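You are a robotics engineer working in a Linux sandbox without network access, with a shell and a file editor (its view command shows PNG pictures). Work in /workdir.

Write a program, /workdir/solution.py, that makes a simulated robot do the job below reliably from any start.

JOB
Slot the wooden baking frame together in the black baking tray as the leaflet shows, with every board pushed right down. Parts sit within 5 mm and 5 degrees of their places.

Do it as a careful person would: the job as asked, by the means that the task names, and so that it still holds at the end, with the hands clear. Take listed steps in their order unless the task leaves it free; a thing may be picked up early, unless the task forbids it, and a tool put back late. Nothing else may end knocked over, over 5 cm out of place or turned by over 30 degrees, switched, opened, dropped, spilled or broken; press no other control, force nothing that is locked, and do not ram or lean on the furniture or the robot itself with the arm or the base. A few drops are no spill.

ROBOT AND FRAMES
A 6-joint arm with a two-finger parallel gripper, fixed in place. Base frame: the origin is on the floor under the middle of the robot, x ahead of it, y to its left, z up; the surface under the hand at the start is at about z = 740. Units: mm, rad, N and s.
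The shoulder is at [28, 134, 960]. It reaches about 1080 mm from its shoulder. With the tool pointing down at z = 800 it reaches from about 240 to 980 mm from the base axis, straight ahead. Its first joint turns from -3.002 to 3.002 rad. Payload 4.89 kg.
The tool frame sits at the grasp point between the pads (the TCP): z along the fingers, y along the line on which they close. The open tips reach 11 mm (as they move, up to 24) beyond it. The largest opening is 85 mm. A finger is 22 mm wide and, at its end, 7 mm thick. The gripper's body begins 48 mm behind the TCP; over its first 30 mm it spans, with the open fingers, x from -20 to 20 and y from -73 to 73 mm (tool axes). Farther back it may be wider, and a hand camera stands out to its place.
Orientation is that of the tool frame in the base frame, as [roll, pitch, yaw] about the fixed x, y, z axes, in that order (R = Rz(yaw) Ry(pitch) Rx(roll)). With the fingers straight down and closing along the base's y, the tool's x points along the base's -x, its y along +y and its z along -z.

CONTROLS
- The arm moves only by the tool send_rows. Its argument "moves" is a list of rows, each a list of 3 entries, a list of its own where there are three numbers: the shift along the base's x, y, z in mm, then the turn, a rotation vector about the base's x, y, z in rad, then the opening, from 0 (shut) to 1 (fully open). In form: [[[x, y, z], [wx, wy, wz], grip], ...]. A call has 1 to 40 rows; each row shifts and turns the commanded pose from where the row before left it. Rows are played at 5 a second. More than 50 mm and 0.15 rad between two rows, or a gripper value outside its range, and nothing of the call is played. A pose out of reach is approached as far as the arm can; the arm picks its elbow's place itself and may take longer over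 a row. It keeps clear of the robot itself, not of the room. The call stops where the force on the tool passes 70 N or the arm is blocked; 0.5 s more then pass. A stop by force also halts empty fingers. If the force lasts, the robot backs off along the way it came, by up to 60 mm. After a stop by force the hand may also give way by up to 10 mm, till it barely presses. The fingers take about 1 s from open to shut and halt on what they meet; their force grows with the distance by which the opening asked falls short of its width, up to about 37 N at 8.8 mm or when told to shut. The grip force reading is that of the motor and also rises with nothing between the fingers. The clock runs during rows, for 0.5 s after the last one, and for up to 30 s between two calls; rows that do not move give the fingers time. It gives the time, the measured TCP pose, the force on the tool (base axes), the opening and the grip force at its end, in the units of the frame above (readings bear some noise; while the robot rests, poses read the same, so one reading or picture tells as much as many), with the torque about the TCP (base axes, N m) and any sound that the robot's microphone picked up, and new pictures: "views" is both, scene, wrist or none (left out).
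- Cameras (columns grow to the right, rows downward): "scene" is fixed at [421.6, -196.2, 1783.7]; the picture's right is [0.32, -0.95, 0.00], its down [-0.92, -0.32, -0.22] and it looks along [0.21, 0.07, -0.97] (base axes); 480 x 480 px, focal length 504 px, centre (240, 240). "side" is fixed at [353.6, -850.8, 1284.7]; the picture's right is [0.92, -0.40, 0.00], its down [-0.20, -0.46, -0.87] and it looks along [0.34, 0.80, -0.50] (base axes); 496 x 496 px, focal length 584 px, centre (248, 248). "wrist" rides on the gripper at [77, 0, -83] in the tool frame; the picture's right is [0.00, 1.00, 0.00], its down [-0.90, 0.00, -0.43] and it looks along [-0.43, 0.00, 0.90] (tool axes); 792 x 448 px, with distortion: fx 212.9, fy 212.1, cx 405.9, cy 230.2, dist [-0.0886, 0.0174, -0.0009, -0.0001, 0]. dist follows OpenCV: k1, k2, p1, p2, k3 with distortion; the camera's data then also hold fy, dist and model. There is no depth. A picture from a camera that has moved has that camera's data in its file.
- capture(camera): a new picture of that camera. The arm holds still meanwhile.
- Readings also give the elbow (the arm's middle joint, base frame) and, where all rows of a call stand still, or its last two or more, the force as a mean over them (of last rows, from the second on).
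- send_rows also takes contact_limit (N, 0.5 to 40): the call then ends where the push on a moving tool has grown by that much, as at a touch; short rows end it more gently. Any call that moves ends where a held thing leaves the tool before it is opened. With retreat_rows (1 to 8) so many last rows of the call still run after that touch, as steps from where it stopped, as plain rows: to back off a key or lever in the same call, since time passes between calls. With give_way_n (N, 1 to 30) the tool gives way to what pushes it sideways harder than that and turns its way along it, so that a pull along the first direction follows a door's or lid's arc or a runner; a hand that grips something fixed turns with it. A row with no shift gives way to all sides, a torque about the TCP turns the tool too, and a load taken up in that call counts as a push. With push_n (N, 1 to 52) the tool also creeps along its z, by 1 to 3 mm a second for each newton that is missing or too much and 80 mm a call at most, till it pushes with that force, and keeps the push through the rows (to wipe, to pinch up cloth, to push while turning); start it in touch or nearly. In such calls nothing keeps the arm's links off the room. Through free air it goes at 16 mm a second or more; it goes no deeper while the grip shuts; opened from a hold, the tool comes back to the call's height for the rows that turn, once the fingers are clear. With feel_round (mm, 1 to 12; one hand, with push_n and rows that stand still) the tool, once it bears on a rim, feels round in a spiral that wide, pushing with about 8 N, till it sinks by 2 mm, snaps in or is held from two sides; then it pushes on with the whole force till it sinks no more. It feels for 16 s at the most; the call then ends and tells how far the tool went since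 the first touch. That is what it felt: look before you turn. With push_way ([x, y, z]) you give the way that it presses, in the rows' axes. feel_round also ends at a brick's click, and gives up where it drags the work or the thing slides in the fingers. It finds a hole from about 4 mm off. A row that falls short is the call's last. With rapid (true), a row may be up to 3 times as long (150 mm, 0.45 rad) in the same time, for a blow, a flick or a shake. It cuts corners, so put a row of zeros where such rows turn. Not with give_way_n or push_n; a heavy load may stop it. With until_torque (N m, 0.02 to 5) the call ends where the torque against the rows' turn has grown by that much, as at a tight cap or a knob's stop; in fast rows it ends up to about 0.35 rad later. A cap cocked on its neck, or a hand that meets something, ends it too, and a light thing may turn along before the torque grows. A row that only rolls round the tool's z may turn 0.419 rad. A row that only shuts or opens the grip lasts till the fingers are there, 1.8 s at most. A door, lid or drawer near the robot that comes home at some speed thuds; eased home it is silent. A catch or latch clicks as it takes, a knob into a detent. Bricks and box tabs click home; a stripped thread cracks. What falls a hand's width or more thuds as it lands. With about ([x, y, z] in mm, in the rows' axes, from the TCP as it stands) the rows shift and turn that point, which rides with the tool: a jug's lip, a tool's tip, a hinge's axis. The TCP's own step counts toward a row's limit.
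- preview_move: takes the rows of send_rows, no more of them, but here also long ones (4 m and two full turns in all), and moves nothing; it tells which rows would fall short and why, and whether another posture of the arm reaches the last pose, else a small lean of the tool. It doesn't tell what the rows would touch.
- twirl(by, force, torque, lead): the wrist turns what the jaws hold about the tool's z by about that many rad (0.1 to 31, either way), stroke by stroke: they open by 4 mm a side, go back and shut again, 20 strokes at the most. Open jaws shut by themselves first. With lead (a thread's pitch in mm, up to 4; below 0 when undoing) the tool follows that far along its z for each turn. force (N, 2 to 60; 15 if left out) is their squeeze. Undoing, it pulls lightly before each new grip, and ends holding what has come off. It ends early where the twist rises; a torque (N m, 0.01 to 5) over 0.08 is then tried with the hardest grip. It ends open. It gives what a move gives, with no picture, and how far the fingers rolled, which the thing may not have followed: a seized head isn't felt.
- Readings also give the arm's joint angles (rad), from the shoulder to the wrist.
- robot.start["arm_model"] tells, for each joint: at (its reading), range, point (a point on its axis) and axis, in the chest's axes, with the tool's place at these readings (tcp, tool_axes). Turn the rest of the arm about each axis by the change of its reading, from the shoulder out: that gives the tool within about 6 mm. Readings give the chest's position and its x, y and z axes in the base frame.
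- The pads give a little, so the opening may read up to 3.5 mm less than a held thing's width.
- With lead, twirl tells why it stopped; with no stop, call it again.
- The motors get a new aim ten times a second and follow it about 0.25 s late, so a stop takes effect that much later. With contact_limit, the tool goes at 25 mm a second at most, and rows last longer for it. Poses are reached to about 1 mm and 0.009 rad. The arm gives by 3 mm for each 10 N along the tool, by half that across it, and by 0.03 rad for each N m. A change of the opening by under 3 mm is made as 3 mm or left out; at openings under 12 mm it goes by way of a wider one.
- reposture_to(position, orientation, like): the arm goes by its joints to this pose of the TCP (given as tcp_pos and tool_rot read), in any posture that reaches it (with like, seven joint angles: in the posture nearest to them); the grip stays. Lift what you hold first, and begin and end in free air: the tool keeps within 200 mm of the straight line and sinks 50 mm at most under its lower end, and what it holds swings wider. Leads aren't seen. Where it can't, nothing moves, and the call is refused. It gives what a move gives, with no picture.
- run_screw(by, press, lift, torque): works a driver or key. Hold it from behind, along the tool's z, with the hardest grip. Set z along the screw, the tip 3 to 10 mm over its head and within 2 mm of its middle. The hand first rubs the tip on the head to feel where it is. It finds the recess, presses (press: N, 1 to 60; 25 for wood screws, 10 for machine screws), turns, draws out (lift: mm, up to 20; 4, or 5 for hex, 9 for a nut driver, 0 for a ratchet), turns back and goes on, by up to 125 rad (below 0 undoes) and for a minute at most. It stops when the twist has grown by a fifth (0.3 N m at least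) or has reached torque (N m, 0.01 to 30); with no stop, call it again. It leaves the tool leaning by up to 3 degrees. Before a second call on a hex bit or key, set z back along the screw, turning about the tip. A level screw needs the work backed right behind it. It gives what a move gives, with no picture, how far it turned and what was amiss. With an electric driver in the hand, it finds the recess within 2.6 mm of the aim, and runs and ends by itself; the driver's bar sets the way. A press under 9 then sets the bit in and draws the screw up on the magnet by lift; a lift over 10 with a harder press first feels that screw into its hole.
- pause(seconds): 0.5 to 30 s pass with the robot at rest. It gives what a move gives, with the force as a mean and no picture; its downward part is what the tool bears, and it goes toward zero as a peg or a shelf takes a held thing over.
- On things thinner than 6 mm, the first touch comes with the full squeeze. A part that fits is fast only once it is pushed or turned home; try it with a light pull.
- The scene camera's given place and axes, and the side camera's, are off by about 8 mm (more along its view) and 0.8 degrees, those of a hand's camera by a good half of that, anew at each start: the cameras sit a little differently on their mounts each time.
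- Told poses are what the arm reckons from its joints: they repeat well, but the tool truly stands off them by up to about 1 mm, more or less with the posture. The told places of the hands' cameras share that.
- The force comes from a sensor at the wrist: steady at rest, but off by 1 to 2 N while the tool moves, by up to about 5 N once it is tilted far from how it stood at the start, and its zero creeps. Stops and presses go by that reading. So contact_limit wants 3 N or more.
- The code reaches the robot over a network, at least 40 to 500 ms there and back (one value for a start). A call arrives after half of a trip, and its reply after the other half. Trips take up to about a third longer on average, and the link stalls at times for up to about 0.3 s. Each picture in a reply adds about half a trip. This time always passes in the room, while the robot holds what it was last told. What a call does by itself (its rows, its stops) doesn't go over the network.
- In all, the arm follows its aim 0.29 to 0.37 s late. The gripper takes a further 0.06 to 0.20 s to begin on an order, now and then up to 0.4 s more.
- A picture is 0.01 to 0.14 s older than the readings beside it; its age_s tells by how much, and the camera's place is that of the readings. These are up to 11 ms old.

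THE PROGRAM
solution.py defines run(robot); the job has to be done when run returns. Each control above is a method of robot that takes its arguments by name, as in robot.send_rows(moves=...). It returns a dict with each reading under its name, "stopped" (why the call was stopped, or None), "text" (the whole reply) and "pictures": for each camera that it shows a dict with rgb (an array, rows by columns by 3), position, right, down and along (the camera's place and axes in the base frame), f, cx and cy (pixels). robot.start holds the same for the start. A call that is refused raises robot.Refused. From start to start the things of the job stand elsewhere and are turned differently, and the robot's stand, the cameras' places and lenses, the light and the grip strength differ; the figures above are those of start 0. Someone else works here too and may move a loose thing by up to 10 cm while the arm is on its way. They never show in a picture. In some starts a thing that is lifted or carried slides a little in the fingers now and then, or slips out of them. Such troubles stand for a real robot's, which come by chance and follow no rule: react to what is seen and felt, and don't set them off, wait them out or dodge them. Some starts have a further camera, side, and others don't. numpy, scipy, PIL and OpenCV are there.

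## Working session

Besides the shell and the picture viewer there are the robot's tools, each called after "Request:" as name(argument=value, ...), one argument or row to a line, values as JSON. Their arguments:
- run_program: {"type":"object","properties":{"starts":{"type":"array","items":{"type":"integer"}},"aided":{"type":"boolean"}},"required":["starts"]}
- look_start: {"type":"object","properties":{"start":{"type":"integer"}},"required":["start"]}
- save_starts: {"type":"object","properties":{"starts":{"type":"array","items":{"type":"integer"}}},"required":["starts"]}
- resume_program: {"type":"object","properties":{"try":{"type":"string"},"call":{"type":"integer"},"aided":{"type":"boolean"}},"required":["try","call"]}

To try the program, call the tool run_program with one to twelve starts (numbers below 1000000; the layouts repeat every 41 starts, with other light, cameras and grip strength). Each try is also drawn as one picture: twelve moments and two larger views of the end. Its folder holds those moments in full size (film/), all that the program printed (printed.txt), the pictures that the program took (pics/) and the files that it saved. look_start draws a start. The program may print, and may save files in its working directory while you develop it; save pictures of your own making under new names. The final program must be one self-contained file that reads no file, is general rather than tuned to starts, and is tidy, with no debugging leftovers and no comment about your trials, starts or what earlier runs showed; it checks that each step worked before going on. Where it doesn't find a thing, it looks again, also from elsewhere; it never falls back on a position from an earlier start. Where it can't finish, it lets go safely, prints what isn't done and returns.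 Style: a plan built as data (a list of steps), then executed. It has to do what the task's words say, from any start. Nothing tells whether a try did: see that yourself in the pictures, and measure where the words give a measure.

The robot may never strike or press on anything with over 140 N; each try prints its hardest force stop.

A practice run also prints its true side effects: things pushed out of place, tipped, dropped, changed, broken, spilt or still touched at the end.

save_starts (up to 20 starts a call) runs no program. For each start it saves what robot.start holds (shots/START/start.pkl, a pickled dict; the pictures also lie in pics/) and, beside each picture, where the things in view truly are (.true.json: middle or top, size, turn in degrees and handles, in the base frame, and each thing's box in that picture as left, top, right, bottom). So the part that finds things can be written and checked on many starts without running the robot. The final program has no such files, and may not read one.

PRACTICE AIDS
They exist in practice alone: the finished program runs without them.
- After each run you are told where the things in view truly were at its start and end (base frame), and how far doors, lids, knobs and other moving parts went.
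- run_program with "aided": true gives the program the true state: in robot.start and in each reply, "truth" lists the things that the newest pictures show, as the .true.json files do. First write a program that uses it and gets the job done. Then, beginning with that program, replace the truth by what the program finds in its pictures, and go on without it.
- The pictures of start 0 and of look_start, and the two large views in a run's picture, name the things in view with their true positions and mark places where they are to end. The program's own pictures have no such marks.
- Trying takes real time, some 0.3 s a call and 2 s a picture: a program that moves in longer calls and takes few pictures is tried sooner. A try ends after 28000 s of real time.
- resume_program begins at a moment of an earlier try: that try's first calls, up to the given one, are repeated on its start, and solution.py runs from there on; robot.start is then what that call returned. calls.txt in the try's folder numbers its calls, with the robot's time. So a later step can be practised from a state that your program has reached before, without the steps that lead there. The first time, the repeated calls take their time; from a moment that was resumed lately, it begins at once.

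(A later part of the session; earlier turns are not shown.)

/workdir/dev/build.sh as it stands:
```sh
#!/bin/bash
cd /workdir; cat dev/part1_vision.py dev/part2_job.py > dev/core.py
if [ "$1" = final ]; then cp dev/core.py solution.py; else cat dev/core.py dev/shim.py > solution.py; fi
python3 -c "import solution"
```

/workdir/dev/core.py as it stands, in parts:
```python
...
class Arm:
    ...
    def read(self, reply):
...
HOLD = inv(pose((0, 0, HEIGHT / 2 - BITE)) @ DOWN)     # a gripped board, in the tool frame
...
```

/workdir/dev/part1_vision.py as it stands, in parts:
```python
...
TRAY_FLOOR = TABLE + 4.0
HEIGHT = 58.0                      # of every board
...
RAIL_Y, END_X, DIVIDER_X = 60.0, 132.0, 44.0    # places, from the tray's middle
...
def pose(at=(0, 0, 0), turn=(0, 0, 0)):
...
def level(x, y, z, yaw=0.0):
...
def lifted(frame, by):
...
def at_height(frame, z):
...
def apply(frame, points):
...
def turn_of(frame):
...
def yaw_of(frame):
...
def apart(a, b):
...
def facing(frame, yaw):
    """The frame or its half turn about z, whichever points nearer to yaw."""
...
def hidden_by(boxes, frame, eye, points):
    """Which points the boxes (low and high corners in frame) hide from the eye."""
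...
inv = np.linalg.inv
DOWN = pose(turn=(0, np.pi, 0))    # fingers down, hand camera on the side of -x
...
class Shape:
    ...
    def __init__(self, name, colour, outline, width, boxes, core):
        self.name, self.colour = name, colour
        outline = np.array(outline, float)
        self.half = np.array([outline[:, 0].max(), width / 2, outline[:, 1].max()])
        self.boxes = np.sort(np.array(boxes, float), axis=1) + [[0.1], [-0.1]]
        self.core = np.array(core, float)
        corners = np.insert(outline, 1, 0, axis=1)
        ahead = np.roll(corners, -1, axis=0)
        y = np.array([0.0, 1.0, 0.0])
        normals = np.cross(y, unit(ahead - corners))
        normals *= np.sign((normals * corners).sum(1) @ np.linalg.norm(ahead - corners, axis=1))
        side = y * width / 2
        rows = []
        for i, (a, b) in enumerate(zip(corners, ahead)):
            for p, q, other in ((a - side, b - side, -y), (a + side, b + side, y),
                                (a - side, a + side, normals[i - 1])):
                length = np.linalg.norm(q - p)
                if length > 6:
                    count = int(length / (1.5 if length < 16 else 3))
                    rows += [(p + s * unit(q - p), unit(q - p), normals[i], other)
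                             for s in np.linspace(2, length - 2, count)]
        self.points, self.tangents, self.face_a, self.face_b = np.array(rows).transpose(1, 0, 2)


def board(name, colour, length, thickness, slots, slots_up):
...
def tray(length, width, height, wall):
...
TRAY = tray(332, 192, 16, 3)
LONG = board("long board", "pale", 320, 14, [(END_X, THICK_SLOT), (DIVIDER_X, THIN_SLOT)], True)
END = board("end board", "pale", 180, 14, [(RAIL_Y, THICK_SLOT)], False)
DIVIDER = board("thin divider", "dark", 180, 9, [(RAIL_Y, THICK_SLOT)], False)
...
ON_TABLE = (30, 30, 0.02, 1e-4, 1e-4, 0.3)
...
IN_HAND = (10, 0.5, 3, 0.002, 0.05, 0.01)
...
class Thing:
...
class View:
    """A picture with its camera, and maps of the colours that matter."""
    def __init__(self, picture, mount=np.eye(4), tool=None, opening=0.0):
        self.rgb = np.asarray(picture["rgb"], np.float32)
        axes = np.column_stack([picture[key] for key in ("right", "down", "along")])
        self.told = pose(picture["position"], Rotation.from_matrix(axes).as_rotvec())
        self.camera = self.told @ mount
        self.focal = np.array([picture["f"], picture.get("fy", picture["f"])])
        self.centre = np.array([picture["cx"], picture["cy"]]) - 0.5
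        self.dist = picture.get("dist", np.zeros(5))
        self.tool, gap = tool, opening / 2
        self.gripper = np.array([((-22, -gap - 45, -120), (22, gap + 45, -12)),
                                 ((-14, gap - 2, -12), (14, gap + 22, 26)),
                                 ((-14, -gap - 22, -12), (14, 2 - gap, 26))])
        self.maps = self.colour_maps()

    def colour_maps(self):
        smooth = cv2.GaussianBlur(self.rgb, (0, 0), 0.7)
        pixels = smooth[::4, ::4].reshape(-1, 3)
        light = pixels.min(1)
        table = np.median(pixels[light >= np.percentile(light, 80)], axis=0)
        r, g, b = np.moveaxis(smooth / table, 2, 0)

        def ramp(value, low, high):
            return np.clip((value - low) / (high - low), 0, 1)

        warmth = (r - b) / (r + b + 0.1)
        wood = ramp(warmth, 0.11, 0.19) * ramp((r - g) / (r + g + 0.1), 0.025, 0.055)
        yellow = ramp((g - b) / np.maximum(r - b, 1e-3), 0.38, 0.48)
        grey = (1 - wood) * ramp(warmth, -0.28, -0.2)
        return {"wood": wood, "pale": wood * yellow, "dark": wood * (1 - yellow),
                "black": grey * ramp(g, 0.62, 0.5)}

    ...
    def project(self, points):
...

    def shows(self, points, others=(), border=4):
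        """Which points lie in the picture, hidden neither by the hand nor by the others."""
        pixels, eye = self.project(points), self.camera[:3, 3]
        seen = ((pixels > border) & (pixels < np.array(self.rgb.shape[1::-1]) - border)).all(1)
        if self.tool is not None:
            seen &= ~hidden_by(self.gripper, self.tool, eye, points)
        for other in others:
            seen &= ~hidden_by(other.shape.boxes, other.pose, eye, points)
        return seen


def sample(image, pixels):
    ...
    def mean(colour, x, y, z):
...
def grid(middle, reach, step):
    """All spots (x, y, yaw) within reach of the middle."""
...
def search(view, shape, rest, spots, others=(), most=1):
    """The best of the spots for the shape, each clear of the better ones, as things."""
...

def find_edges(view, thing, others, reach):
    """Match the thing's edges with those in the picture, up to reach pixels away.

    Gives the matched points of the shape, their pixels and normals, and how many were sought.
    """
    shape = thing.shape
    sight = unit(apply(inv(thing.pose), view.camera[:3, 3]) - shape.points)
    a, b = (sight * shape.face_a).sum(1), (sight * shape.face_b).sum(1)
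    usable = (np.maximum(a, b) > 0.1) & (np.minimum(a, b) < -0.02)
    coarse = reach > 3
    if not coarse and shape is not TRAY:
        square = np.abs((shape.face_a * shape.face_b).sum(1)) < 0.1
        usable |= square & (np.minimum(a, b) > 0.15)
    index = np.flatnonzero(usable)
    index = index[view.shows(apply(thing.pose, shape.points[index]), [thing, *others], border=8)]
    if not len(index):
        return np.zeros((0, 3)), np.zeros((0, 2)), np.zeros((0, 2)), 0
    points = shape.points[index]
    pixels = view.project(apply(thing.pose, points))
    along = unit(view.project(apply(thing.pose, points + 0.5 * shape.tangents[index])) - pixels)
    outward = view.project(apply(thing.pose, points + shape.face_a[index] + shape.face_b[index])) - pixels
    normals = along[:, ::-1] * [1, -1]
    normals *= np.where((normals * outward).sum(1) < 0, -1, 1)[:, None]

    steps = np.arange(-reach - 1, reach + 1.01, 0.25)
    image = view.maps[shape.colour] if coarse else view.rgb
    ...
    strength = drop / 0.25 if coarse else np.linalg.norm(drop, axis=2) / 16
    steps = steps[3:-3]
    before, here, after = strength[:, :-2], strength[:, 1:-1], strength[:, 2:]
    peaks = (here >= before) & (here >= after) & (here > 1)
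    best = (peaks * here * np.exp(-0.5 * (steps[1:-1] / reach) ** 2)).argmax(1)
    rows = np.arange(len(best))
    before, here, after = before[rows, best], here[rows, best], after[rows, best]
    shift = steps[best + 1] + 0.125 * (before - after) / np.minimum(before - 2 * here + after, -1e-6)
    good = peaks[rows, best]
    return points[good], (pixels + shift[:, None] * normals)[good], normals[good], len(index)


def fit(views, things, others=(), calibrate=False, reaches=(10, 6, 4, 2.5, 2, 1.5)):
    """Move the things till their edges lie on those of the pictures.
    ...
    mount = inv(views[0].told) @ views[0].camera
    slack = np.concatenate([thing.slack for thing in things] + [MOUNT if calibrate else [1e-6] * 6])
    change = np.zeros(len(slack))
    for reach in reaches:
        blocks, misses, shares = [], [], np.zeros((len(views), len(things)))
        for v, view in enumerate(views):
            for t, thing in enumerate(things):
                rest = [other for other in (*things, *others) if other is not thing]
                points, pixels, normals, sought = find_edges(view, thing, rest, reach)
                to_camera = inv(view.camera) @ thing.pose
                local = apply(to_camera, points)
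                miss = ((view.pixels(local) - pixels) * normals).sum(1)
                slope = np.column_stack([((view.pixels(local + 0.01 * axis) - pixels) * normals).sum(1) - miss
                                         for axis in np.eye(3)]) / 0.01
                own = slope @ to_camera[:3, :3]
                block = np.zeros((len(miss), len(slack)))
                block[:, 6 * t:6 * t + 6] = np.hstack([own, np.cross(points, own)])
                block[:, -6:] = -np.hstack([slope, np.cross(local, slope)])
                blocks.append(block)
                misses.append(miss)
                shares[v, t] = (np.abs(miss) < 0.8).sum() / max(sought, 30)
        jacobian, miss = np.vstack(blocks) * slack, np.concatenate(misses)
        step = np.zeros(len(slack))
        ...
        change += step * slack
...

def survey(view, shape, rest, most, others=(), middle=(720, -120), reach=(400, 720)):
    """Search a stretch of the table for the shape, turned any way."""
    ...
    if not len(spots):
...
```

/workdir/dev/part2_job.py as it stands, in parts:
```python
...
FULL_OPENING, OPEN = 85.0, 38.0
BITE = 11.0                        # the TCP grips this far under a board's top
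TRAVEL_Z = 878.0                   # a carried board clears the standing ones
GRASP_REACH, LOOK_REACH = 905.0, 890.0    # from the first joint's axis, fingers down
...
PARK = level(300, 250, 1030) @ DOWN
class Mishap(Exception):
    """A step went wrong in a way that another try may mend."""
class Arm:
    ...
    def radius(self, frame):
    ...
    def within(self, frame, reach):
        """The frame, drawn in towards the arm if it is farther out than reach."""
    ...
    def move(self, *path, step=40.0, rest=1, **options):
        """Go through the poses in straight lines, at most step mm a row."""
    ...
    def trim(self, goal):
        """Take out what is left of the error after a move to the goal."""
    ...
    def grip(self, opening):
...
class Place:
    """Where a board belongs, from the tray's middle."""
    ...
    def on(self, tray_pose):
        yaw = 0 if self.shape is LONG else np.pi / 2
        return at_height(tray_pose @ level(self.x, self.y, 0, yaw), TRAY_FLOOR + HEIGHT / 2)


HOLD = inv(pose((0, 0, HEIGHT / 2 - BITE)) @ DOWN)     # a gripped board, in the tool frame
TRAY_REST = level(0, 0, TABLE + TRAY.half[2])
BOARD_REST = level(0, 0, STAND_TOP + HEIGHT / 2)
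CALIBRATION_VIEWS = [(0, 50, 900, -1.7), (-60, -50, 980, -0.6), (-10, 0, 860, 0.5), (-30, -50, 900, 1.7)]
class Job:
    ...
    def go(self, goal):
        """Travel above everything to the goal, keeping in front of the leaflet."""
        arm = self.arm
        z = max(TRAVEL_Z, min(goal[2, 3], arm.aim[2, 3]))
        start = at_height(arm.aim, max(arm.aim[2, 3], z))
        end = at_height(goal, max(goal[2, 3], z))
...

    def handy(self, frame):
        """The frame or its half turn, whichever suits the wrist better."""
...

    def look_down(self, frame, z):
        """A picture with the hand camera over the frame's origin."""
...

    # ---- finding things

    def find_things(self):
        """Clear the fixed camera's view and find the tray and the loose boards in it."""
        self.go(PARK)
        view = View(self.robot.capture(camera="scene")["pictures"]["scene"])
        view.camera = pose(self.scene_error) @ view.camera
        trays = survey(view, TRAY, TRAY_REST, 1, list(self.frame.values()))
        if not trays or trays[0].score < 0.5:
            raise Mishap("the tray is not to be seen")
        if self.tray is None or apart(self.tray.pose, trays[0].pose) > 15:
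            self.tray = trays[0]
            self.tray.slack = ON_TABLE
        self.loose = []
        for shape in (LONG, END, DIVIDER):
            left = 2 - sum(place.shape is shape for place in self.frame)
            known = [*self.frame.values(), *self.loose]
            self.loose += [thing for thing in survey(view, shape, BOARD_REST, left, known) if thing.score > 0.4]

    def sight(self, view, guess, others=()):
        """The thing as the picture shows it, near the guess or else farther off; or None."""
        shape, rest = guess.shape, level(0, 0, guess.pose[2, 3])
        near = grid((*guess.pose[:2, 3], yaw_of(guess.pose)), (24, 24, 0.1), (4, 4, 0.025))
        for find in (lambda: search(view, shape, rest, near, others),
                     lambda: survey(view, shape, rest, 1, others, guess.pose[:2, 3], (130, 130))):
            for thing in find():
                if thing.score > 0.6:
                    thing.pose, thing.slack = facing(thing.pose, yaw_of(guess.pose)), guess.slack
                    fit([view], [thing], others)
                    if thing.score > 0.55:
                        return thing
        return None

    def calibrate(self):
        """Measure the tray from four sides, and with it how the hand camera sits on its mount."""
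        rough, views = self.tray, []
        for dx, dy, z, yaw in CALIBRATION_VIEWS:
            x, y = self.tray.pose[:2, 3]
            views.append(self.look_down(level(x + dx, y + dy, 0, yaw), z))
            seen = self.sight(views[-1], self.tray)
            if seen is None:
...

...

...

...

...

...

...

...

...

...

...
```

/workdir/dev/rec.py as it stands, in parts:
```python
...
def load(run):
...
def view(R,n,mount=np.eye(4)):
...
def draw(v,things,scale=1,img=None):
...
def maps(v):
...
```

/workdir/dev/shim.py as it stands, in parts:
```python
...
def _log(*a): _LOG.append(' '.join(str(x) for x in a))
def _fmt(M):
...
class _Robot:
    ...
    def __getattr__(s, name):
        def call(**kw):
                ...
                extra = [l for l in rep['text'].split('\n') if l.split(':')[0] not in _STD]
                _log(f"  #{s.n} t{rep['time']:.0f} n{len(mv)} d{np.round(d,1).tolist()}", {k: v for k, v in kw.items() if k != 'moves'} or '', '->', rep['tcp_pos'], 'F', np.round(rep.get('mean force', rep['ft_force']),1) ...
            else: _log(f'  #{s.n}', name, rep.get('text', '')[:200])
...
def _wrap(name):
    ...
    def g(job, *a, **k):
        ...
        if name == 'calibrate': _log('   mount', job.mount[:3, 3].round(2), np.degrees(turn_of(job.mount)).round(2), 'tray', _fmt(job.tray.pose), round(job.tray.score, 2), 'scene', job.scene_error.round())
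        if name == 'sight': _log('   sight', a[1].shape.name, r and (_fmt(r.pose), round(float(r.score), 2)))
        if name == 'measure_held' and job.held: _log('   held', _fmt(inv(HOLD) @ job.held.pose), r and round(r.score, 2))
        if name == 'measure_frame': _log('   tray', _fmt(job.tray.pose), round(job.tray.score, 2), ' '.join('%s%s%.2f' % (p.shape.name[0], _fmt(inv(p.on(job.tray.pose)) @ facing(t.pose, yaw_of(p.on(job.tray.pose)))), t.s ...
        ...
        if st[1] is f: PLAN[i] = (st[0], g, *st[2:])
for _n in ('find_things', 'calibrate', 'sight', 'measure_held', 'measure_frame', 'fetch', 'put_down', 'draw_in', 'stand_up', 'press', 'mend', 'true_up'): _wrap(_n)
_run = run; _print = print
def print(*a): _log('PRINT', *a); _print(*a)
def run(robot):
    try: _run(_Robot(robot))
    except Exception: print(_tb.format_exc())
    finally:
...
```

View /workdir/dev/o.png

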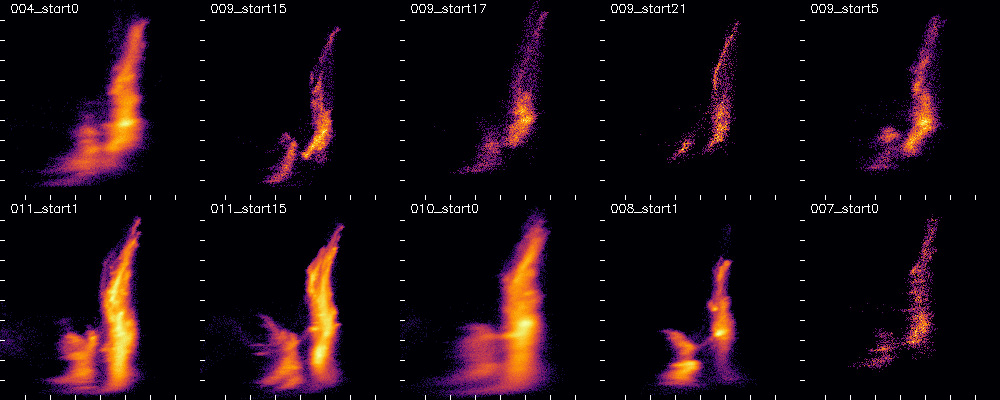

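```bash
cd /workdir && python3 - <<'EOF'
s=open('dev/part1_vision.py').read()
s=s.replace("yellow = ramp((g - b) / np.maximum(r - b, 1e-3), 0.38, 0.48)","yellow = ramp((g - b) / np.maximum(r - b, 1e-3) + 0.3 * np.maximum(g - 0.38, 0), 0.375, 0.445)")
s=s.replace("""        self.points, self.tangents, self.face_a, self.face_b = np.array(rows).transpose(1, 0, 2)
""","""        self.points, self.tangents, self.face_a, self.face_b = np.array(rows).transpose(1, 0, 2)
        self.lengthwise = (np.abs(self.tangents[:, 0]) > 0.9) & (np.abs(self.points[:, 2]) > self.half[2] - 1)
""")
s=s.replace("""    Gives the matched points of the shape, their pixels and normals, and how many were sought.
""","""    Gives the numbers of the shape's points that were sought, and for each of them
    the edge's pixel and normal in the picture and how far off that is (nan for none).
""")
s=s.replace("""        return np.zeros((0, 3)), np.zeros((0, 2)), np.zeros((0, 2)), 0
""","""        return index, np.zeros((0, 2)), np.zeros((0, 2)), np.zeros(0)
""")
s=s.replace("""    good = peaks[rows, best]
    return points[good], (pixels + shift[:, None] * normals)[good], normals[good], len(index)
""","""    return index, pixels + shift[:, None] * normals, normals, np.where(peaks[rows, best], shift, np.nan)
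""")
s=s.replace("""                points, pixels, normals, sought = find_edges(view, thing, rest, reach)
""","""                index, pixels, normals, off = find_edges(view, thing, rest, reach)
                found = np.isfinite(off)
                points, pixels, normals = thing.shape.points[index[found]], pixels[found], normals[found]
""")
s=s.replace("max(sought, 30)","max(len(index), 30)")
s=s.replace('''def survey(''','''def fit_lengthwise(view, thing, others, span):
    """Slide a board along its length to where its ends and slots match best, and fit it there."""
    def gain(shift):
        moved = Thing(thing.shape, thing.pose @ pose((shift, 0, 0)))
        index, _, _, off = find_edges(view, moved, others, 2)
        telling = ~thing.shape.lengthwise[index]
        return (np.where(np.abs(off) < 1.6, 1.0, -1.0) * np.where(telling, 1.0, 0.0))

    shifts = np.arange(-span, span + 0.5)
    gains = np.array([gain(shift).sum() for shift in shifts])
    thing.pose = thing.pose @ pose((shifts[gains.argmax()], 0, 0))
    fit([view], [thing], others, reaches=(2.5, 2, 1.5))
    return shifts, gains


def survey(''')
open('dev/part1_vision.py','w').write(s)
EOF
dev/build.sh; cat > dev/t_len.py <<'EOF'
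import sys,re; sys.path.insert(0,'/workdir/dev')
from rec import *
from core import *
SH={'long ':LONG,'end b':END,'thin ':DIVIDER}
def mount(run):
    l=[x for x in open(f'/workdir/runs/{run}/log.txt') if ' mount' in x][-1]
    m=re.findall(r'\[([^\]]*)\]',l); return pose(np.array(m[0].split(),float),np.radians(np.array(m[1].split(),float)))
if __name__=='__main__':
  for run in sys.argv[1:]:
    R=load(run); M=mount(run)
    for n,(name,kw,rep) in enumerate(R):
        if name!='capture' or kw['camera']!='wrist': continue
        v=view(R,n,M)
        if v.gripper[1,0,1]+2>10: continue
        ts=[t for t in rep['truth'] if t['name'][:5] in SH and t['centre'][2]>830]
        if not ts: continue
        t=ts[0]; sh=SH[t['name'][:5]]
        th=Thing(sh,v.tool@HOLD,IN_HAND)
        true=apply(inv(th.pose),np.array(t['centre'],float))
        fit([v],[th],reaches=(16,8,4,2.5))
        d0=(inv(v.tool@HOLD)@th.pose)[0,3]
        sft,g=fit_lengthwise(v,th,[],45)
        rel=inv(v.tool@HOLD)@th.pose
        far=np.abs(sft-sft[g.argmax()])>3
        print(run,n,sh.name[:4],'true',true.round(1),t['tilt'],'first %.1f'%d0,'got',rel[:3,3].round(1),np.degrees(turn_of(rel)).round(1),'sc %.2f'%th.score,'gain',g.max(),'2nd',g[far].max(),'at',(sft[far][g[far].argmax()]+d0).round())
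EOF
python3 dev/t_len.py 011_start0 011_start1 011_start15 010_start0
```

```text
011_start0 19 long true [3.9 1.4 1. ] 0 first 5.2 got [5.2 1.4 2.6] [-0.  -0.5 -0.1] sc 0.94 gain 32.0 2nd 1.0 at 15.0
011_start1 21 long true [ 0.6 -0.5 -0.6] 0 first 0.2 got [-0.4 -0.4 -2.2] [ 0.  2. -0.] sc 0.90 gain 10.0 2nd 3.0 at 9.0
011_start1 39 long true [-0.1  0.   0.6] 0 first -0.6 got [-0.5 -0.1  0.5] [0.  0.3 0. ] sc 0.91 gain 24.0 2nd 9.0 at 13.0
011_start1 68 end  true [ 1.2 -0.5  0.7] 0 first 0.8 got [-1.7  1.   2.5] [-0.   1.  -0.1] sc 0.76 gain 9.0 2nd 2.0 at 23.0
011_start1 84 end  true [-28.4   0.1  -3.8] 5 first 0.0 got [-44.9   1.3  -4.3] [-0.  -4.4  0. ] sc 0.90 gain 0.0 2nd 0.0 at -41.0
011_start1 103 thin true [ 1.4 -0.7 -0.2] 0 first 1.3 got [-1.5  0.6  1.7] [-0.   0.  -0.2] sc 0.60 gain 6.0 2nd 0.0 at -44.0
011_start1 118 thin true [ 1.2 -0.5  0.4] 0 first 1.5 got [-2.3  0.8  1.9] [-0.  -0.5 -0.3] sc 0.51 gain 6.0 2nd 6.0 at 1.0
011_start15 19 long true [-28.8  -0.8  -0.2] 0 first -20.5 got [-29.3  -1.4   0.7] [ 0.  -0.2  0.2] sc 0.97 gain 20.0 2nd 1.0 at -25.0
011_start15 37 long true [-29.4  -0.1   0.7] 0 first -19.9 got [-29.4  -1.4   1.6] [-0.   0.3  0.3] sc 0.99 gain 30.0 2nd 4.0 at -34.0
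011_start15 55 end  true [0.6 0.7 0.4] 0 first -0.3 got [-0.3  0.5  0.7] [-0.   0.4  0.1] sc 0.91 gain 9.0 2nd 7.0 at -5.0
011_start15 71 end  true [ 0.2  0.9 -0.3] 0 first -0.7 got [-0.7  0.9  0.4] [-0.   0.1  0.4] sc 0.93 gain 5.0 2nd 3.0 at -9.0
011_start15 88 thin true [1.  0.3 0.4] 1 first -0.4 got [-4.2  0.3  1.7] [-0.   0.1  0.2] sc 0.69 gain 6.0 2nd 6.0 at -0.0
011_start15 106 thin true [-0.2  0.7  0.2] 0 first -1.0 got [-8.1  0.6  1.8] [-0.  -0.1  0.2] sc 0.66 gain 6.0 2nd 6.0 at -1.0Traceback (most recent call last):
  File "/workdir/dev/t_len.py", line 10, in <module>
    R=load(run); M=mount(run)
  File "/workdir/dev/rec.py", line 6, in load
    R=pickle.load(open(f'/workdir/runs/{run}/rec.pkl','rb'))
                  ~~~~^^^^^^^^^^^^^^^^^^^^^^^^^^^^^^^^^^^^^
FileNotFoundError: [Errno 2] No such file or directory: '/workdir/runs/010_start0/rec.pkl'
```

```bash
cd /workdir && python3 - <<'EOF'
import sys; sys.path.insert(0,'/workdir/dev')
from rec import *
ims=[]
for run,n in [('011_start1',68),('011_start1',84),('011_start1',118),('011_start15',106)]:
    v=view(load(run),n); ims.append(draw(v,[])[:,230:590])
cv2.imwrite('/workdir/dev/o.png',np.hstack(ims))
EOF
```

```text
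(no output)
```

View /workdir/dev/o.png

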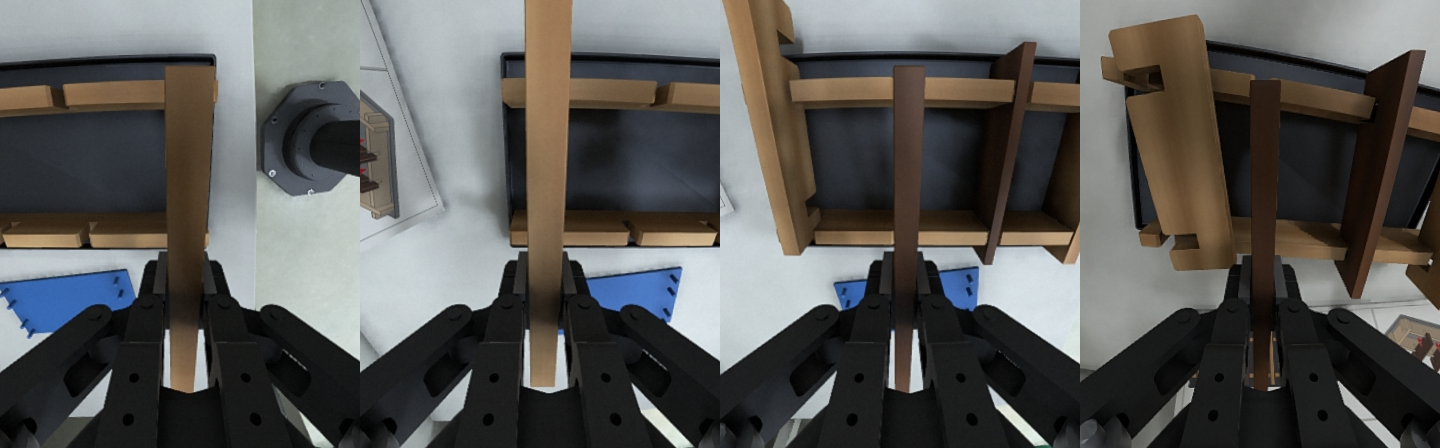

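```bash
cd /workdir && python3 - <<'EOF'
s=open('dev/part1_vision.py').read()
old=s[s.index("        self.gripper = np.array"):s.index("        self.maps = self.colour_maps()")]
s=s.replace(old,"""        finger = [((-22, gap, -120), (22, gap + 45, -12)), ((-14, gap - 2, -20), (14, gap + 22, 26))]
        self.gripper = np.sort([((-22, -50, -120), (22, 50, -52)), *finger, *np.multiply(finger, [1, -1, 1])], axis=1)
""")
s=s.replace("def find_edges(view, thing, others, reach):","def find_edges(view, thing, others, reach, coarse):")
s=s.replace("    coarse = reach > 3\n","")
s=s.replace("find_edges(view, thing, rest, reach)","find_edges(view, thing, rest, reach, coarse=reach > 3)")
s=s.replace("""        index, _, _, off = find_edges(view, moved, others, 2)
        telling = ~thing.shape.lengthwise[index]
        return (np.where(np.abs(off) < 1.6, 1.0, -1.0) * np.where(telling, 1.0, 0.0))
""","""        off = find_edges(view, moved, others, 3, coarse=True)[-1]
        return np.where(np.abs(off) < 2, 1.0, -1.0)
""")
s=s.replace("fit([view], [thing], others, reaches=(2.5, 2, 1.5))\n    return shifts","fit([view], [thing], others, reaches=(4, 2.5, 2, 1.5))\n    return shifts")
open('dev/part1_vision.py','w').write(s)
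EOF
dev/build.sh; python3 dev/t_len.py 011_start0 011_start1 011_start15
```

```text
011_start0 19 long true [3.9 1.4 1. ] 0 first -12.1 got [5.1 1.3 2.1] [-0.  -0.  -0.1] sc 0.83 gain 57.0 2nd 43.0 at 11.0
011_start1 21 long true [ 0.6 -0.5 -0.6] 0 first 0.2 got [ 0.4 -0.5  0.3] [ 0.  -0.1 -0.1] sc 0.82 gain 56.0 2nd 39.0 at 15.0
011_start1 39 long true [-0.1  0.   0.6] 0 first -0.5 got [-0.5 -0.1  0.8] [ 0.   0.3 -0. ] sc 0.83 gain 57.0 2nd 38.0 at 20.0
011_start1 68 end  true [ 1.2 -0.5  0.7] 0 first 0.8 got [0.8 1.  2.2] [-0.   1.3 -0.1] sc 0.87 gain 38.0 2nd 36.0 at 23.0
011_start1 84 end  true [-28.4   0.1  -3.8] 5 first 0.0 got [-42.9   1.3  -4.2] [-0.  -4.4  0. ] sc 0.93 gain 38.0 2nd 38.0 at -37.0
011_start1 103 thin true [ 1.4 -0.7 -0.2] 0 first 1.4 got [1.4 0.6 2.4] [-0.   0.2 -0. ] sc 0.76 gain 45.0 2nd 33.0 at -42.0
011_start1 118 thin true [ 1.2 -0.5  0.4] 0 first 1.7 got [1.7 0.8 3. ] [-0.   0.2 -0.1] sc 0.77 gain 39.0 2nd 32.0 at 18.0
011_start15 19 long true [-28.8  -0.8  -0.2] 0 first -18.3 got [-26.7  -1.4   1.2] [ 0.  -1.1  0.2] sc 0.76 gain 62.0 2nd 56.0 at -25.0
011_start15 37 long true [-29.4  -0.1   0.7] 0 first -18.4 got [-29.1  -1.4   2. ] [-0.  -0.3  0.3] sc 0.92 gain 61.0 2nd 53.0 at -32.0
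011_start15 55 end  true [0.6 0.7 0.4] 0 first -0.3 got [-0.3  0.6  0.9] [-0.   0.3  0.1] sc 0.93 gain 31.0 2nd 24.0 at 11.0
011_start15 71 end  true [ 0.2  0.9 -0.3] 0 first -0.6 got [11.4  0.9  0.6] [-0.  -0.2  0.3] sc 0.84 gain 37.0 2nd 36.0 at -1.0
011_start15 88 thin true [1.  0.3 0.4] 1 first -0.3 got [-0.4  0.5  1.4] [-0.   0.3  0.3] sc 0.80 gain 59.0 2nd 45.0 at 12.0
011_start15 106 thin true [-0.2  0.7  0.2] 0 first -0.9 got [-0.9  0.8  1.5] [-0.  -0.3  0.3] sc 0.72 gain 58.0 2nd 48.0 at 4.0
```

```bash
cd /workdir && python3 - <<'EOF'
s=open('dev/part1_vision.py').read()
s=s.replace("def find_edges(view, thing, others, reach, coarse):","def find_edges(view, thing, others, reach):")
s=s.replace("    if not coarse and shape is not TRAY:\n","    coarse = reach > 3\n    if not coarse and shape is not TRAY:\n")
s=s.replace("find_edges(view, thing, rest, reach, coarse=reach > 3)","find_edges(view, thing, rest, reach)")
old=s[s.index("def fit_lengthwise"):s.index("def survey(")]
s=s.replace(old,'''def fit_lengthwise(view, thing, others, span):
    """Slide a board along its length till its ends and slots match the picture, and fit it there.

    Tells whether the picture leaves no doubt about that place.
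    """
    shape, eye = thing.shape, view.camera[:3, 3]
    x, y = np.meshgrid(np.arange(-shape.half[0] - span, shape.half[0] + span, 0.7),
                       np.array([-0.85, 0, 0.85]) * shape.half[1])
    top = apply(thing.pose, np.column_stack([x.ravel(), y.ravel(), np.full(x.size, shape.half[2])]))
    top = top[view.shows(top, others)]
    beyond = eye + 4 * (top - eye)
    clear = view.shows(beyond, [other for other in others if other.shape.colour == shape.colour], hand=False)
    if not clear.any():
        return False
    evidence = 2 * sample(view.maps[shape.colour], view.project(top[clear])[None])[0] - 1
    shifts = np.arange(-span, span + 0.5)
    gains = np.array([evidence[hidden_by(shape.boxes, thing.pose @ pose((shift, 0, 0)), eye, beyond[clear])].sum()
                      for shift in shifts])
    best = shifts[gains.argmax()]
    thing.pose = thing.pose @ pose((best, 0, 0))
    fit([view], [thing], others, reaches=(4, 2.5, 2, 1.5))
    return shifts, gains


''')
s=s.replace("def shows(self, points, others=(), border=4):","def shows(self, points, others=(), border=4, hand=True):")
s=s.replace("        if self.tool is not None:\n            seen &=","        if hand and self.tool is not None:\n            seen &=")
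s=s.replace("""        self.lengthwise = (np.abs(self.tangents[:, 0]) > 0.9) & (np.abs(self.points[:, 2]) > self.half[2] - 1)
""","")
open('dev/part1_vision.py','w').write(s)
EOF
dev/build.sh; sed -i "s/far=np.abs(sft-sft\[g.argmax()\])>3/far=np.abs(sft-sft[g.argmax()])>4; g=g.round()/" dev/t_len.py; time python3 dev/t_len.py 011_start0 011_start1 011_start15
```

```text
011_start0 19 long true [3.9 1.4 1. ] 0 first -12.1 got [5.1 1.3 2.1] [-0.  -0.  -0.1] sc 0.83 gain 517.0 2nd 498.0 at 10.0
011_start1 21 long true [ 0.6 -0.5 -0.6] 0 first 0.2 got [ 0.4 -0.5  0.3] [ 0.  -0.1 -0.1] sc 0.82 gain 497.0 2nd 480.0 at 5.0
011_start1 39 long true [-0.1  0.   0.6] 0 first -0.5 got [-0.5 -0.1  0.8] [ 0.   0.3 -0. ] sc 0.83 gain 488.0 2nd 471.0 at 4.0
011_start1 68 end  true [ 1.2 -0.5  0.7] 0 first 0.8 got [0.8 1.  2.2] [-0.   1.3 -0.1] sc 0.87 gain 390.0 2nd 371.0 at 6.0
011_start1 84 end  true [-28.4   0.1  -3.8] 5 first 0.0 got [-43.9   1.4  -4.4] [-0.  -4.6  0. ] sc 0.93 gain 548.0 2nd 548.0 at -39.0
011_start1 103 thin true [ 1.4 -0.7 -0.2] 0 first 1.4 got [1.4 0.6 2.4] [-0.   0.2 -0. ] sc 0.76 gain 208.0 2nd 191.0 at 6.0
011_start1 118 thin true [ 1.2 -0.5  0.4] 0 first 1.7 got [1.7 0.8 3. ] [-0.   0.2 -0.1] sc 0.77 gain 226.0 2nd 216.0 at 7.0
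011_start15 19 long true [-28.8  -0.8  -0.2] 0 first -18.3 got [-28.9  -1.4   1.3] [ 0.  -1.2  0.2] sc 0.89 gain 494.0 2nd 468.0 at -33.0
011_start15 37 long true [-29.4  -0.1   0.7] 0 first -18.4 got [-29.1  -1.4   2. ] [-0.  -0.3  0.3] sc 0.92 gain 497.0 2nd 473.0 at -33.0
011_start15 55 end  true [0.6 0.7 0.4] 0 first -0.3 got [-0.3  0.6  0.9] [-0.   0.3  0.1] sc 0.93 gain 484.0 2nd 464.0 at -5.0
011_start15 71 end  true [ 0.2  0.9 -0.3] 0 first -0.6 got [-2.6  0.8  0.5] [-0.  -0.1  0.3] sc 0.83 gain 506.0 2nd 492.0 at 2.0
011_start15 88 thin true [1.  0.3 0.4] 1 first -0.3 got [-0.4  0.5  1.4] [-0.   0.3  0.3] sc 0.80 gain 335.0 2nd 318.0 at 5.0
011_start15 106 thin true [-0.2  0.7  0.2] 0 first -0.9 got [-0.9  0.8  1.5] [-0.  -0.3  0.3] sc 0.72 gain 333.0 2nd 315.0 at 4.0
real	0m3.317s
user	0m3.392s
sys	0m0.116s
```

```bash
cd /workdir && python3 - <<'EOF'
s=open('dev/part1_vision.py').read()
s=s.replace("    return shifts, gains\n","    return gains.max() - gains[np.abs(shifts - best) > 4].max() > 6\n")
open('dev/part1_vision.py','w').write(s)

s=open('dev/part2_job.py').read()
a=s.index("    # ---- finding things")
s=s[:a]+'''    # ---- finding things

    def find_things(self):
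        """Clear the fixed camera's view and find the tray and the loose boards in it."""
        self.go(PARK)
        view = View(self.robot.capture(camera="scene")["pictures"]["scene"])
        view.camera = pose(self.scene_error) @ view.camera
        if self.tray is None or self.tray.score == 0:
            trays = survey(view, TRAY, TRAY_REST, 1)
            if not trays or trays[0].score < 0.4:
                raise Mishap("the tray is not to be seen")
            self.move_tray(trays[0])
        self.loose = []
        for shape in (LONG, END, DIVIDER):
            left = 2 - sum(thing.shape is shape for thing in (*self.frame.values(), self.held) if thing)
            known = [*self.frame.values(), *self.loose]
            self.loose += [thing for thing in survey(view, shape, BOARD_REST, left, known) if thing.score > 0.4]

    def move_tray(self, seen):
        """Note the tray's new place; the boards in it have gone along."""
        if self.tray:
            seen.pose = facing(seen.pose, yaw_of(self.tray.pose))
            for thing in self.frame.values():
                thing.pose = seen.pose @ inv(self.tray.pose) @ thing.pose
        self.tray, seen.slack = seen, ON_TABLE

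    def calibrate(self):
        """Measure the tray from four sides, and with it how the hand camera sits on its mount."""
        if self.tray.score == 0:
            self.find_things()
        rough, views, spots = self.tray, [], []
        for dx, dy, z, yaw in CALIBRATION_VIEWS:
            x, y = self.tray.pose[:2, 3]
            views.append(self.look_down(level(x + dx, y + dy, 0, yaw), z))
            seen = next(candidates(views[-1], self.tray), None)
            if seen is None:
                self.tray.score = 0
                raise Mishap("the hand camera does not find the tray")
            self.tray = seen
            spots.append(seen.pose[:3, 3])
        self.tray.pose = level(*np.mean(spots, axis=0), yaw_of(self.tray.pose))
        fit(views, [self.tray], calibrate=True, reaches=(16, 12, 8, 6, 4, 2.5, 2, 1.5))
        if self.tray.score < 0.7:
            self.tray.score = 0
            raise Mishap("the views of the tray do not agree")
        self.mount = inv(views[0].told) @ views[0].camera
        error = self.tray.pose[:3, 3] - rough.pose[:3, 3]
        if np.linalg.norm(error) < 50:
            self.scene_error += error
            for thing in self.loose:
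                thing.pose = pose(error) @ thing.pose

    def mates(self, board):
        """The other loose boards in the same stand."""
        return [thing for thing in self.loose if thing is not board and apart(thing.pose, board.pose) < 220
                and abs(apply(inv(board.pose), thing.pose[:3, 3])[0]) < 30]

    def measure_loose(self, board):
        """Look at a board from above, along its length, till it is where it was expected."""
        z = 900
        for _ in range(4):
            frame = self.handy(board.pose)
            view = self.look_down(frame @ pose((45 - board.shape.half[0], 0, 0)), z)
            seen = sight(view, board, list(self.frame.values()))
            if seen is None:
                if z > 900:
                    break
                z = 1000
                continue
            expected, z = apart(seen.pose, board.pose) < 20, 900
            for thing in (*self.mates(board), board):
                thing.pose = seen.pose @ inv(board.pose) @ thing.pose
            if expected:
                board.pose = self.handy(board.pose)
                return
        self.loose.remove(board)
        raise Mishap(f"the {board.shape.name} is not where it was")

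    def measure_frame(self, view, others=()):
        """Find the tray and the boards in it anew."""
        boards = list(self.frame.values())
        before = self.tray.pose
        fit([view], [self.tray], [*boards, *others], reaches=(6, 4, 2.5, 2))
        if self.tray.score < 0.6:
            self.tray.pose = before
            seen = sight(view, self.tray, others)
            if seen is None:
                self.tray.score = 0
                raise Mishap("the tray is not where it was")
            self.move_tray(seen)
        if boards:
            fit([view], boards, [self.tray, *others], reaches=(6, 4, 2.5, 2, 1.5))

    def measure_held(self, view):
        """See how the board lies between the fingers."""
        thing = Thing(self.held.shape, view.tool @ self.held.pose, IN_HAND)
        others = list(self.frame.values())
        fit([view], [thing], others, reaches=(8, 4, 2.5))
        if not fit_lengthwise(view, thing, others, 40) or thing.score < 0.4:
            raise Mishap(f"the hold on the {thing.shape.name} is not clear")
        self.held.pose = inv(view.tool) @ thing.pose
        return thing

    # ---- handling boards

    def grasp(self, board):
        """Take a standing board by the middle of its top, after a last look from close by."""
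        arm, name = self.arm, board.shape.name

        def tool():
            return level(*board.pose[:3, 3], yaw_of(board.pose)) @ inv(HOLD)

        arm.opening = OPEN
        self.go(lifted(tool(), HOVER))
        view, others = arm.view(self.mount), [thing for thing in self.frame.values() if thing is not board]
        seen = Thing(board.shape, board.pose)
        fit([view], [seen], others)
        if not fit_lengthwise(view, seen, others, 30) or seen.score < 0.5:
            raise Mishap(f"the {name} is not under the hand")
        board.pose = seen.pose
        arm.move(lifted(tool(), HOVER))
        arm.trim(lifted(tool(), HOVER))
        if arm.move(tool(), step=5.0, contact_limit=6):
            raise Mishap(f"the fingers met something above the {name}")
        arm.grip(0)
        if not self.holds(board.shape):
            arm.grip(OPEN)
            raise Mishap(f"the fingers did not close on the {name}")

    def holds(self, shape):
        return abs(self.arm.width - 2 * shape.half[1]) < 2.5

    def draw_in(self, far):
        """Bring a board into reach by drawing its stand along with the nearest board in it."""
        arm, mates = self.arm, self.mates(far)
        if not mates:
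            raise Mishap(f"the {far.shape.name} is out of reach")
        handle = min(mates, key=lambda thing: arm.radius(thing.pose))
        self.measure_loose(handle)
        normal = far.pose[:3, 1] * np.sign(far.pose[:2, 1] @ (arm.axis - far.pose[:2, 3]))
        ways = [way for way in range(200) if arm.radius(pose(way * normal) @ far.pose) < GRASP_REACH - 3]
        if not ways:
            raise Mishap(f"the {far.shape.name} is out of reach")
        self.grasp(handle)
        shift = self.slide((ways[0] + 2) * normal)
        arm.grip(OPEN)
        self.drawn += shift
        for thing in (far, *mates):
            thing.pose = pose(shift) @ thing.pose

    def slide(self, shift):
        start = self.arm.pose[:3, 3]
        self.arm.move(pose(shift) @ self.arm.aim, step=5.0, contact_limit=8)
        return (self.arm.pose[:3, 3] - start) * [1, 1, 0]

    def fetch(self, shape):
        if not any(thing.shape is shape for thing in self.loose):
            self.find_things()
        boards = [thing for thing in self.loose if thing.shape is shape]
        if not boards:
            raise Mishap(f"no {shape.name} is to be seen")
        board = max(boards, key=lambda thing: self.arm.radius(thing.pose))
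        self.arm.opening = OPEN
        self.measure_loose(board)
        if self.arm.radius(board.pose) > GRASP_REACH:
            self.draw_in(board)
            self.measure_loose(board)
        self.grasp(board)
        self.loose.remove(board)
        self.held = Thing(shape, HOLD, IN_HAND)
        if self.drawn.any() and len(self.frame) == 5:
            self.drawn += self.slide(-self.drawn)
        self.arm.move(lifted(self.arm.aim, 25), step=10.0, rest=0)

    def seat(self, place):
        """Where the board has to go, given the long boards that stand already."""
        rails = [(p, thing) for p, thing in self.frame.items() if p.shape is LONG and p != place]
        if not rails:
            return place.on(self.tray.pose)
        yaw = yaw_of(self.tray.pose)
        if place.shape is LONG:
            other, rail = rails[0]
            middle = apply(facing(rail.pose, yaw), np.array([0, place.y - other.y, 0]))
            return level(*middle[:2], SEATED_Z, yaw_of(rail.pose))
        a, b = (apply(facing(rail.pose, yaw), np.array([place.x, 0, 0])) for _, rail in rails)
        return level(*(a + b)[:2] / 2, SEATED_Z, np.arctan2(*(b - a)[1::-1]))

    def put_down(self, place):
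        """Line the held board up over its place, push it right down and let go."""
        arm = self.arm
        seat = self.handy(self.seat(place))
        back = -35 if place.shape is LONG else 40
        self.go(arm.within(at_height(seat @ pose((back, 0, 0)), 895) @ DOWN, LOOK_REACH))
        for _ in range(2):
            view = arm.view(self.mount)
            self.measure_frame(view, [self.measure_held(view)])
            seat = facing(self.seat(place), yaw_of(seat))
            tool = seat @ inv(self.held.pose)
            above = lifted(tool, HEIGHT + 8 if self.frame else 22)
            arm.move(at_height(above, max(above[2, 3], arm.aim[2, 3] - 20)), above, step=20.0)
        arm.trim(above)
        arm.move(lifted(tool, 5), step=4.0, contact_limit=6)
        if arm.pose[2, 3] - tool[2, 3] < 27:
            arm.move(lifted(tool, 5), step=4.0, contact_limit=12)
            arm.move(lifted(tool, -8), step=1.5, contact_limit=10)
        if not self.holds(place.shape):
            raise Mishap(f"the {place.shape.name} has left the hand")
        if arm.pose[2, 3] - tool[2, 3] > 4.5:
            arm.move(at_height(arm.aim, above[2, 3]), step=6.0)
            raise Mishap(f"the {place.shape.name} does not go right down")
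        arm.grip(OPEN)
        self.frame[place] = Thing(place.shape, seat)
        self.held = None

    def inspect(self):
        across = self.handy(self.tray.pose @ level(0, 0, 0, np.pi / 2))
        self.measure_frame(self.look_down(across @ pose((-25, 0, 0)), 900))

    def put_in(self, shape, x, y):
        place = Place(shape, x, y)
        if self.held and not self.holds(shape):
            self.held = None
            self.arm.grip(OPEN)
            self.arm.view(self.mount)
            self.look_down(self.arm.aim @ DOWN, 1000)
            self.go(PARK)
            self.robot.capture(camera="scene")
            raise SystemError("slip")
        if self.tray.score == 0:
            self.find_things()
        if place not in self.frame:
            if not self.held:
                self.fetch(shape)
            self.put_down(place)
        self.inspect()

    def leave(self):
        self.go(at_height(self.arm.aim, 950))


PLAN = [
    ("find the parts", Job.find_things),
    ("measure the tray", Job.calibrate),
    ("stand the first long board in the tray", Job.put_in, LONG, 0, RAIL_Y),
    ("stand the second long board in the tray", Job.put_in, LONG, 0, -RAIL_Y),
    ("slot in the first end board", Job.put_in, END, END_X, 0),
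    ("slot in the second end board", Job.put_in, END, -END_X, 0),
    ("slot in the first divider", Job.put_in, DIVIDER, DIVIDER_X, 0),
    ("slot in the second divider", Job.put_in, DIVIDER, -DIVIDER_X, 0),
    ("take the hand away", Job.leave),
]


def run(robot):
    job = Job(robot)
    for words, step, *arguments in PLAN:
        for _ in range(4):
            try:
                step(job, *arguments)
                break
            except Mishap as mishap:
                print(f"{words}: {mishap}")
        else:
            return
'''
s=s.replace("TRAY_FLOOR + HEIGHT / 2)\n\n\nHOLD","SEATED_Z)\n\n\nHOLD")
s=s.replace("TRAVEL_Z = 878.0 ","HOVER = 41.0                       # from a grip up to where the open tips clear the board\nSEATED_Z = TRAY_FLOOR + HEIGHT / 2\nTRAVEL_Z = 878.0 ")
s=s.replace("""        z = max(TRAVEL_Z, min(goal[2, 3], arm.aim[2, 3]))
""","""        z = max(TRAVEL_Z, min(goal[2, 3], arm.aim[2, 3]))
""")
open('dev/part2_job.py','w').write(s)

s=open('dev/part1_vision.py').read()
s+='''

def candidates(view, guess, others=()):
    """Where the picture shows the thing's colour and outline: near the guess, then farther off."""
    shape, rest = guess.shape, level(0, 0, guess.pose[2, 3])
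    near = grid((*guess.pose[:2, 3], yaw_of(guess.pose)), (24, 24, 0.1), (4, 4, 0.025))
    for find, least in ((lambda: search(view, shape, rest, near, others), 0.7),
                        (lambda: survey(view, shape, rest, 1, others, guess.pose[:2, 3], (140, 140)), 0.55)):
        for thing in find():
            if thing.score > least:
                thing.pose, thing.slack = facing(thing.pose, yaw_of(guess.pose)), guess.slack
                yield thing


def sight(view, guess, others=()):
    """The thing, fitted to the picture's edges; None if it is not there."""
    for thing in candidates(view, guess, others):
        fit([view], [thing], others)
        if thing.shape is not TRAY and thing.score > 0.3:
            fit_lengthwise(view, thing, others, 60)
        if thing.score > 0.55:
            return thing
    return None
'''
open('dev/part1_vision.py','w').write(s)

s=open('dev/shim.py').read()
s=s.replace("        if name == 'sight': _log('   sight', a[1].shape.name, r and (_fmt(r.pose), round(float(r.score), 2)))\n","        if name == 'grasp': _log('   grasped', _fmt(a[0].pose))\n")
s=s.replace("'sight', 'measure_held'","'grasp', 'measure_held'")
s=s.replace("_run = run;","""_sight = sight
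def sight(view, guess, *a):
    r = _sight(view, guess, *a); _log('   sight', guess.shape.name, 'guess', _fmt(guess.pose), r and (_fmt(r.pose), round(float(r.score), 2))); return r
_run = run;""")
s=s.replace("('STOP ' + rep['stopped']) if rep['stopped'] else '', extra or '')","('STOP ' + rep['stopped'][8:75]) if rep['stopped'] else '', [e for e in extra if not e.startswith('stopped')] or '')")
s=s.replace("except Exception: print(_tb.format_exc())","except SystemError as e: print(e)\n    except Exception: print(_tb.format_exc()[-600:])")
open('dev/shim.py','w').write(s)
EOF
dev/build.sh
```

```text
(no output)
```

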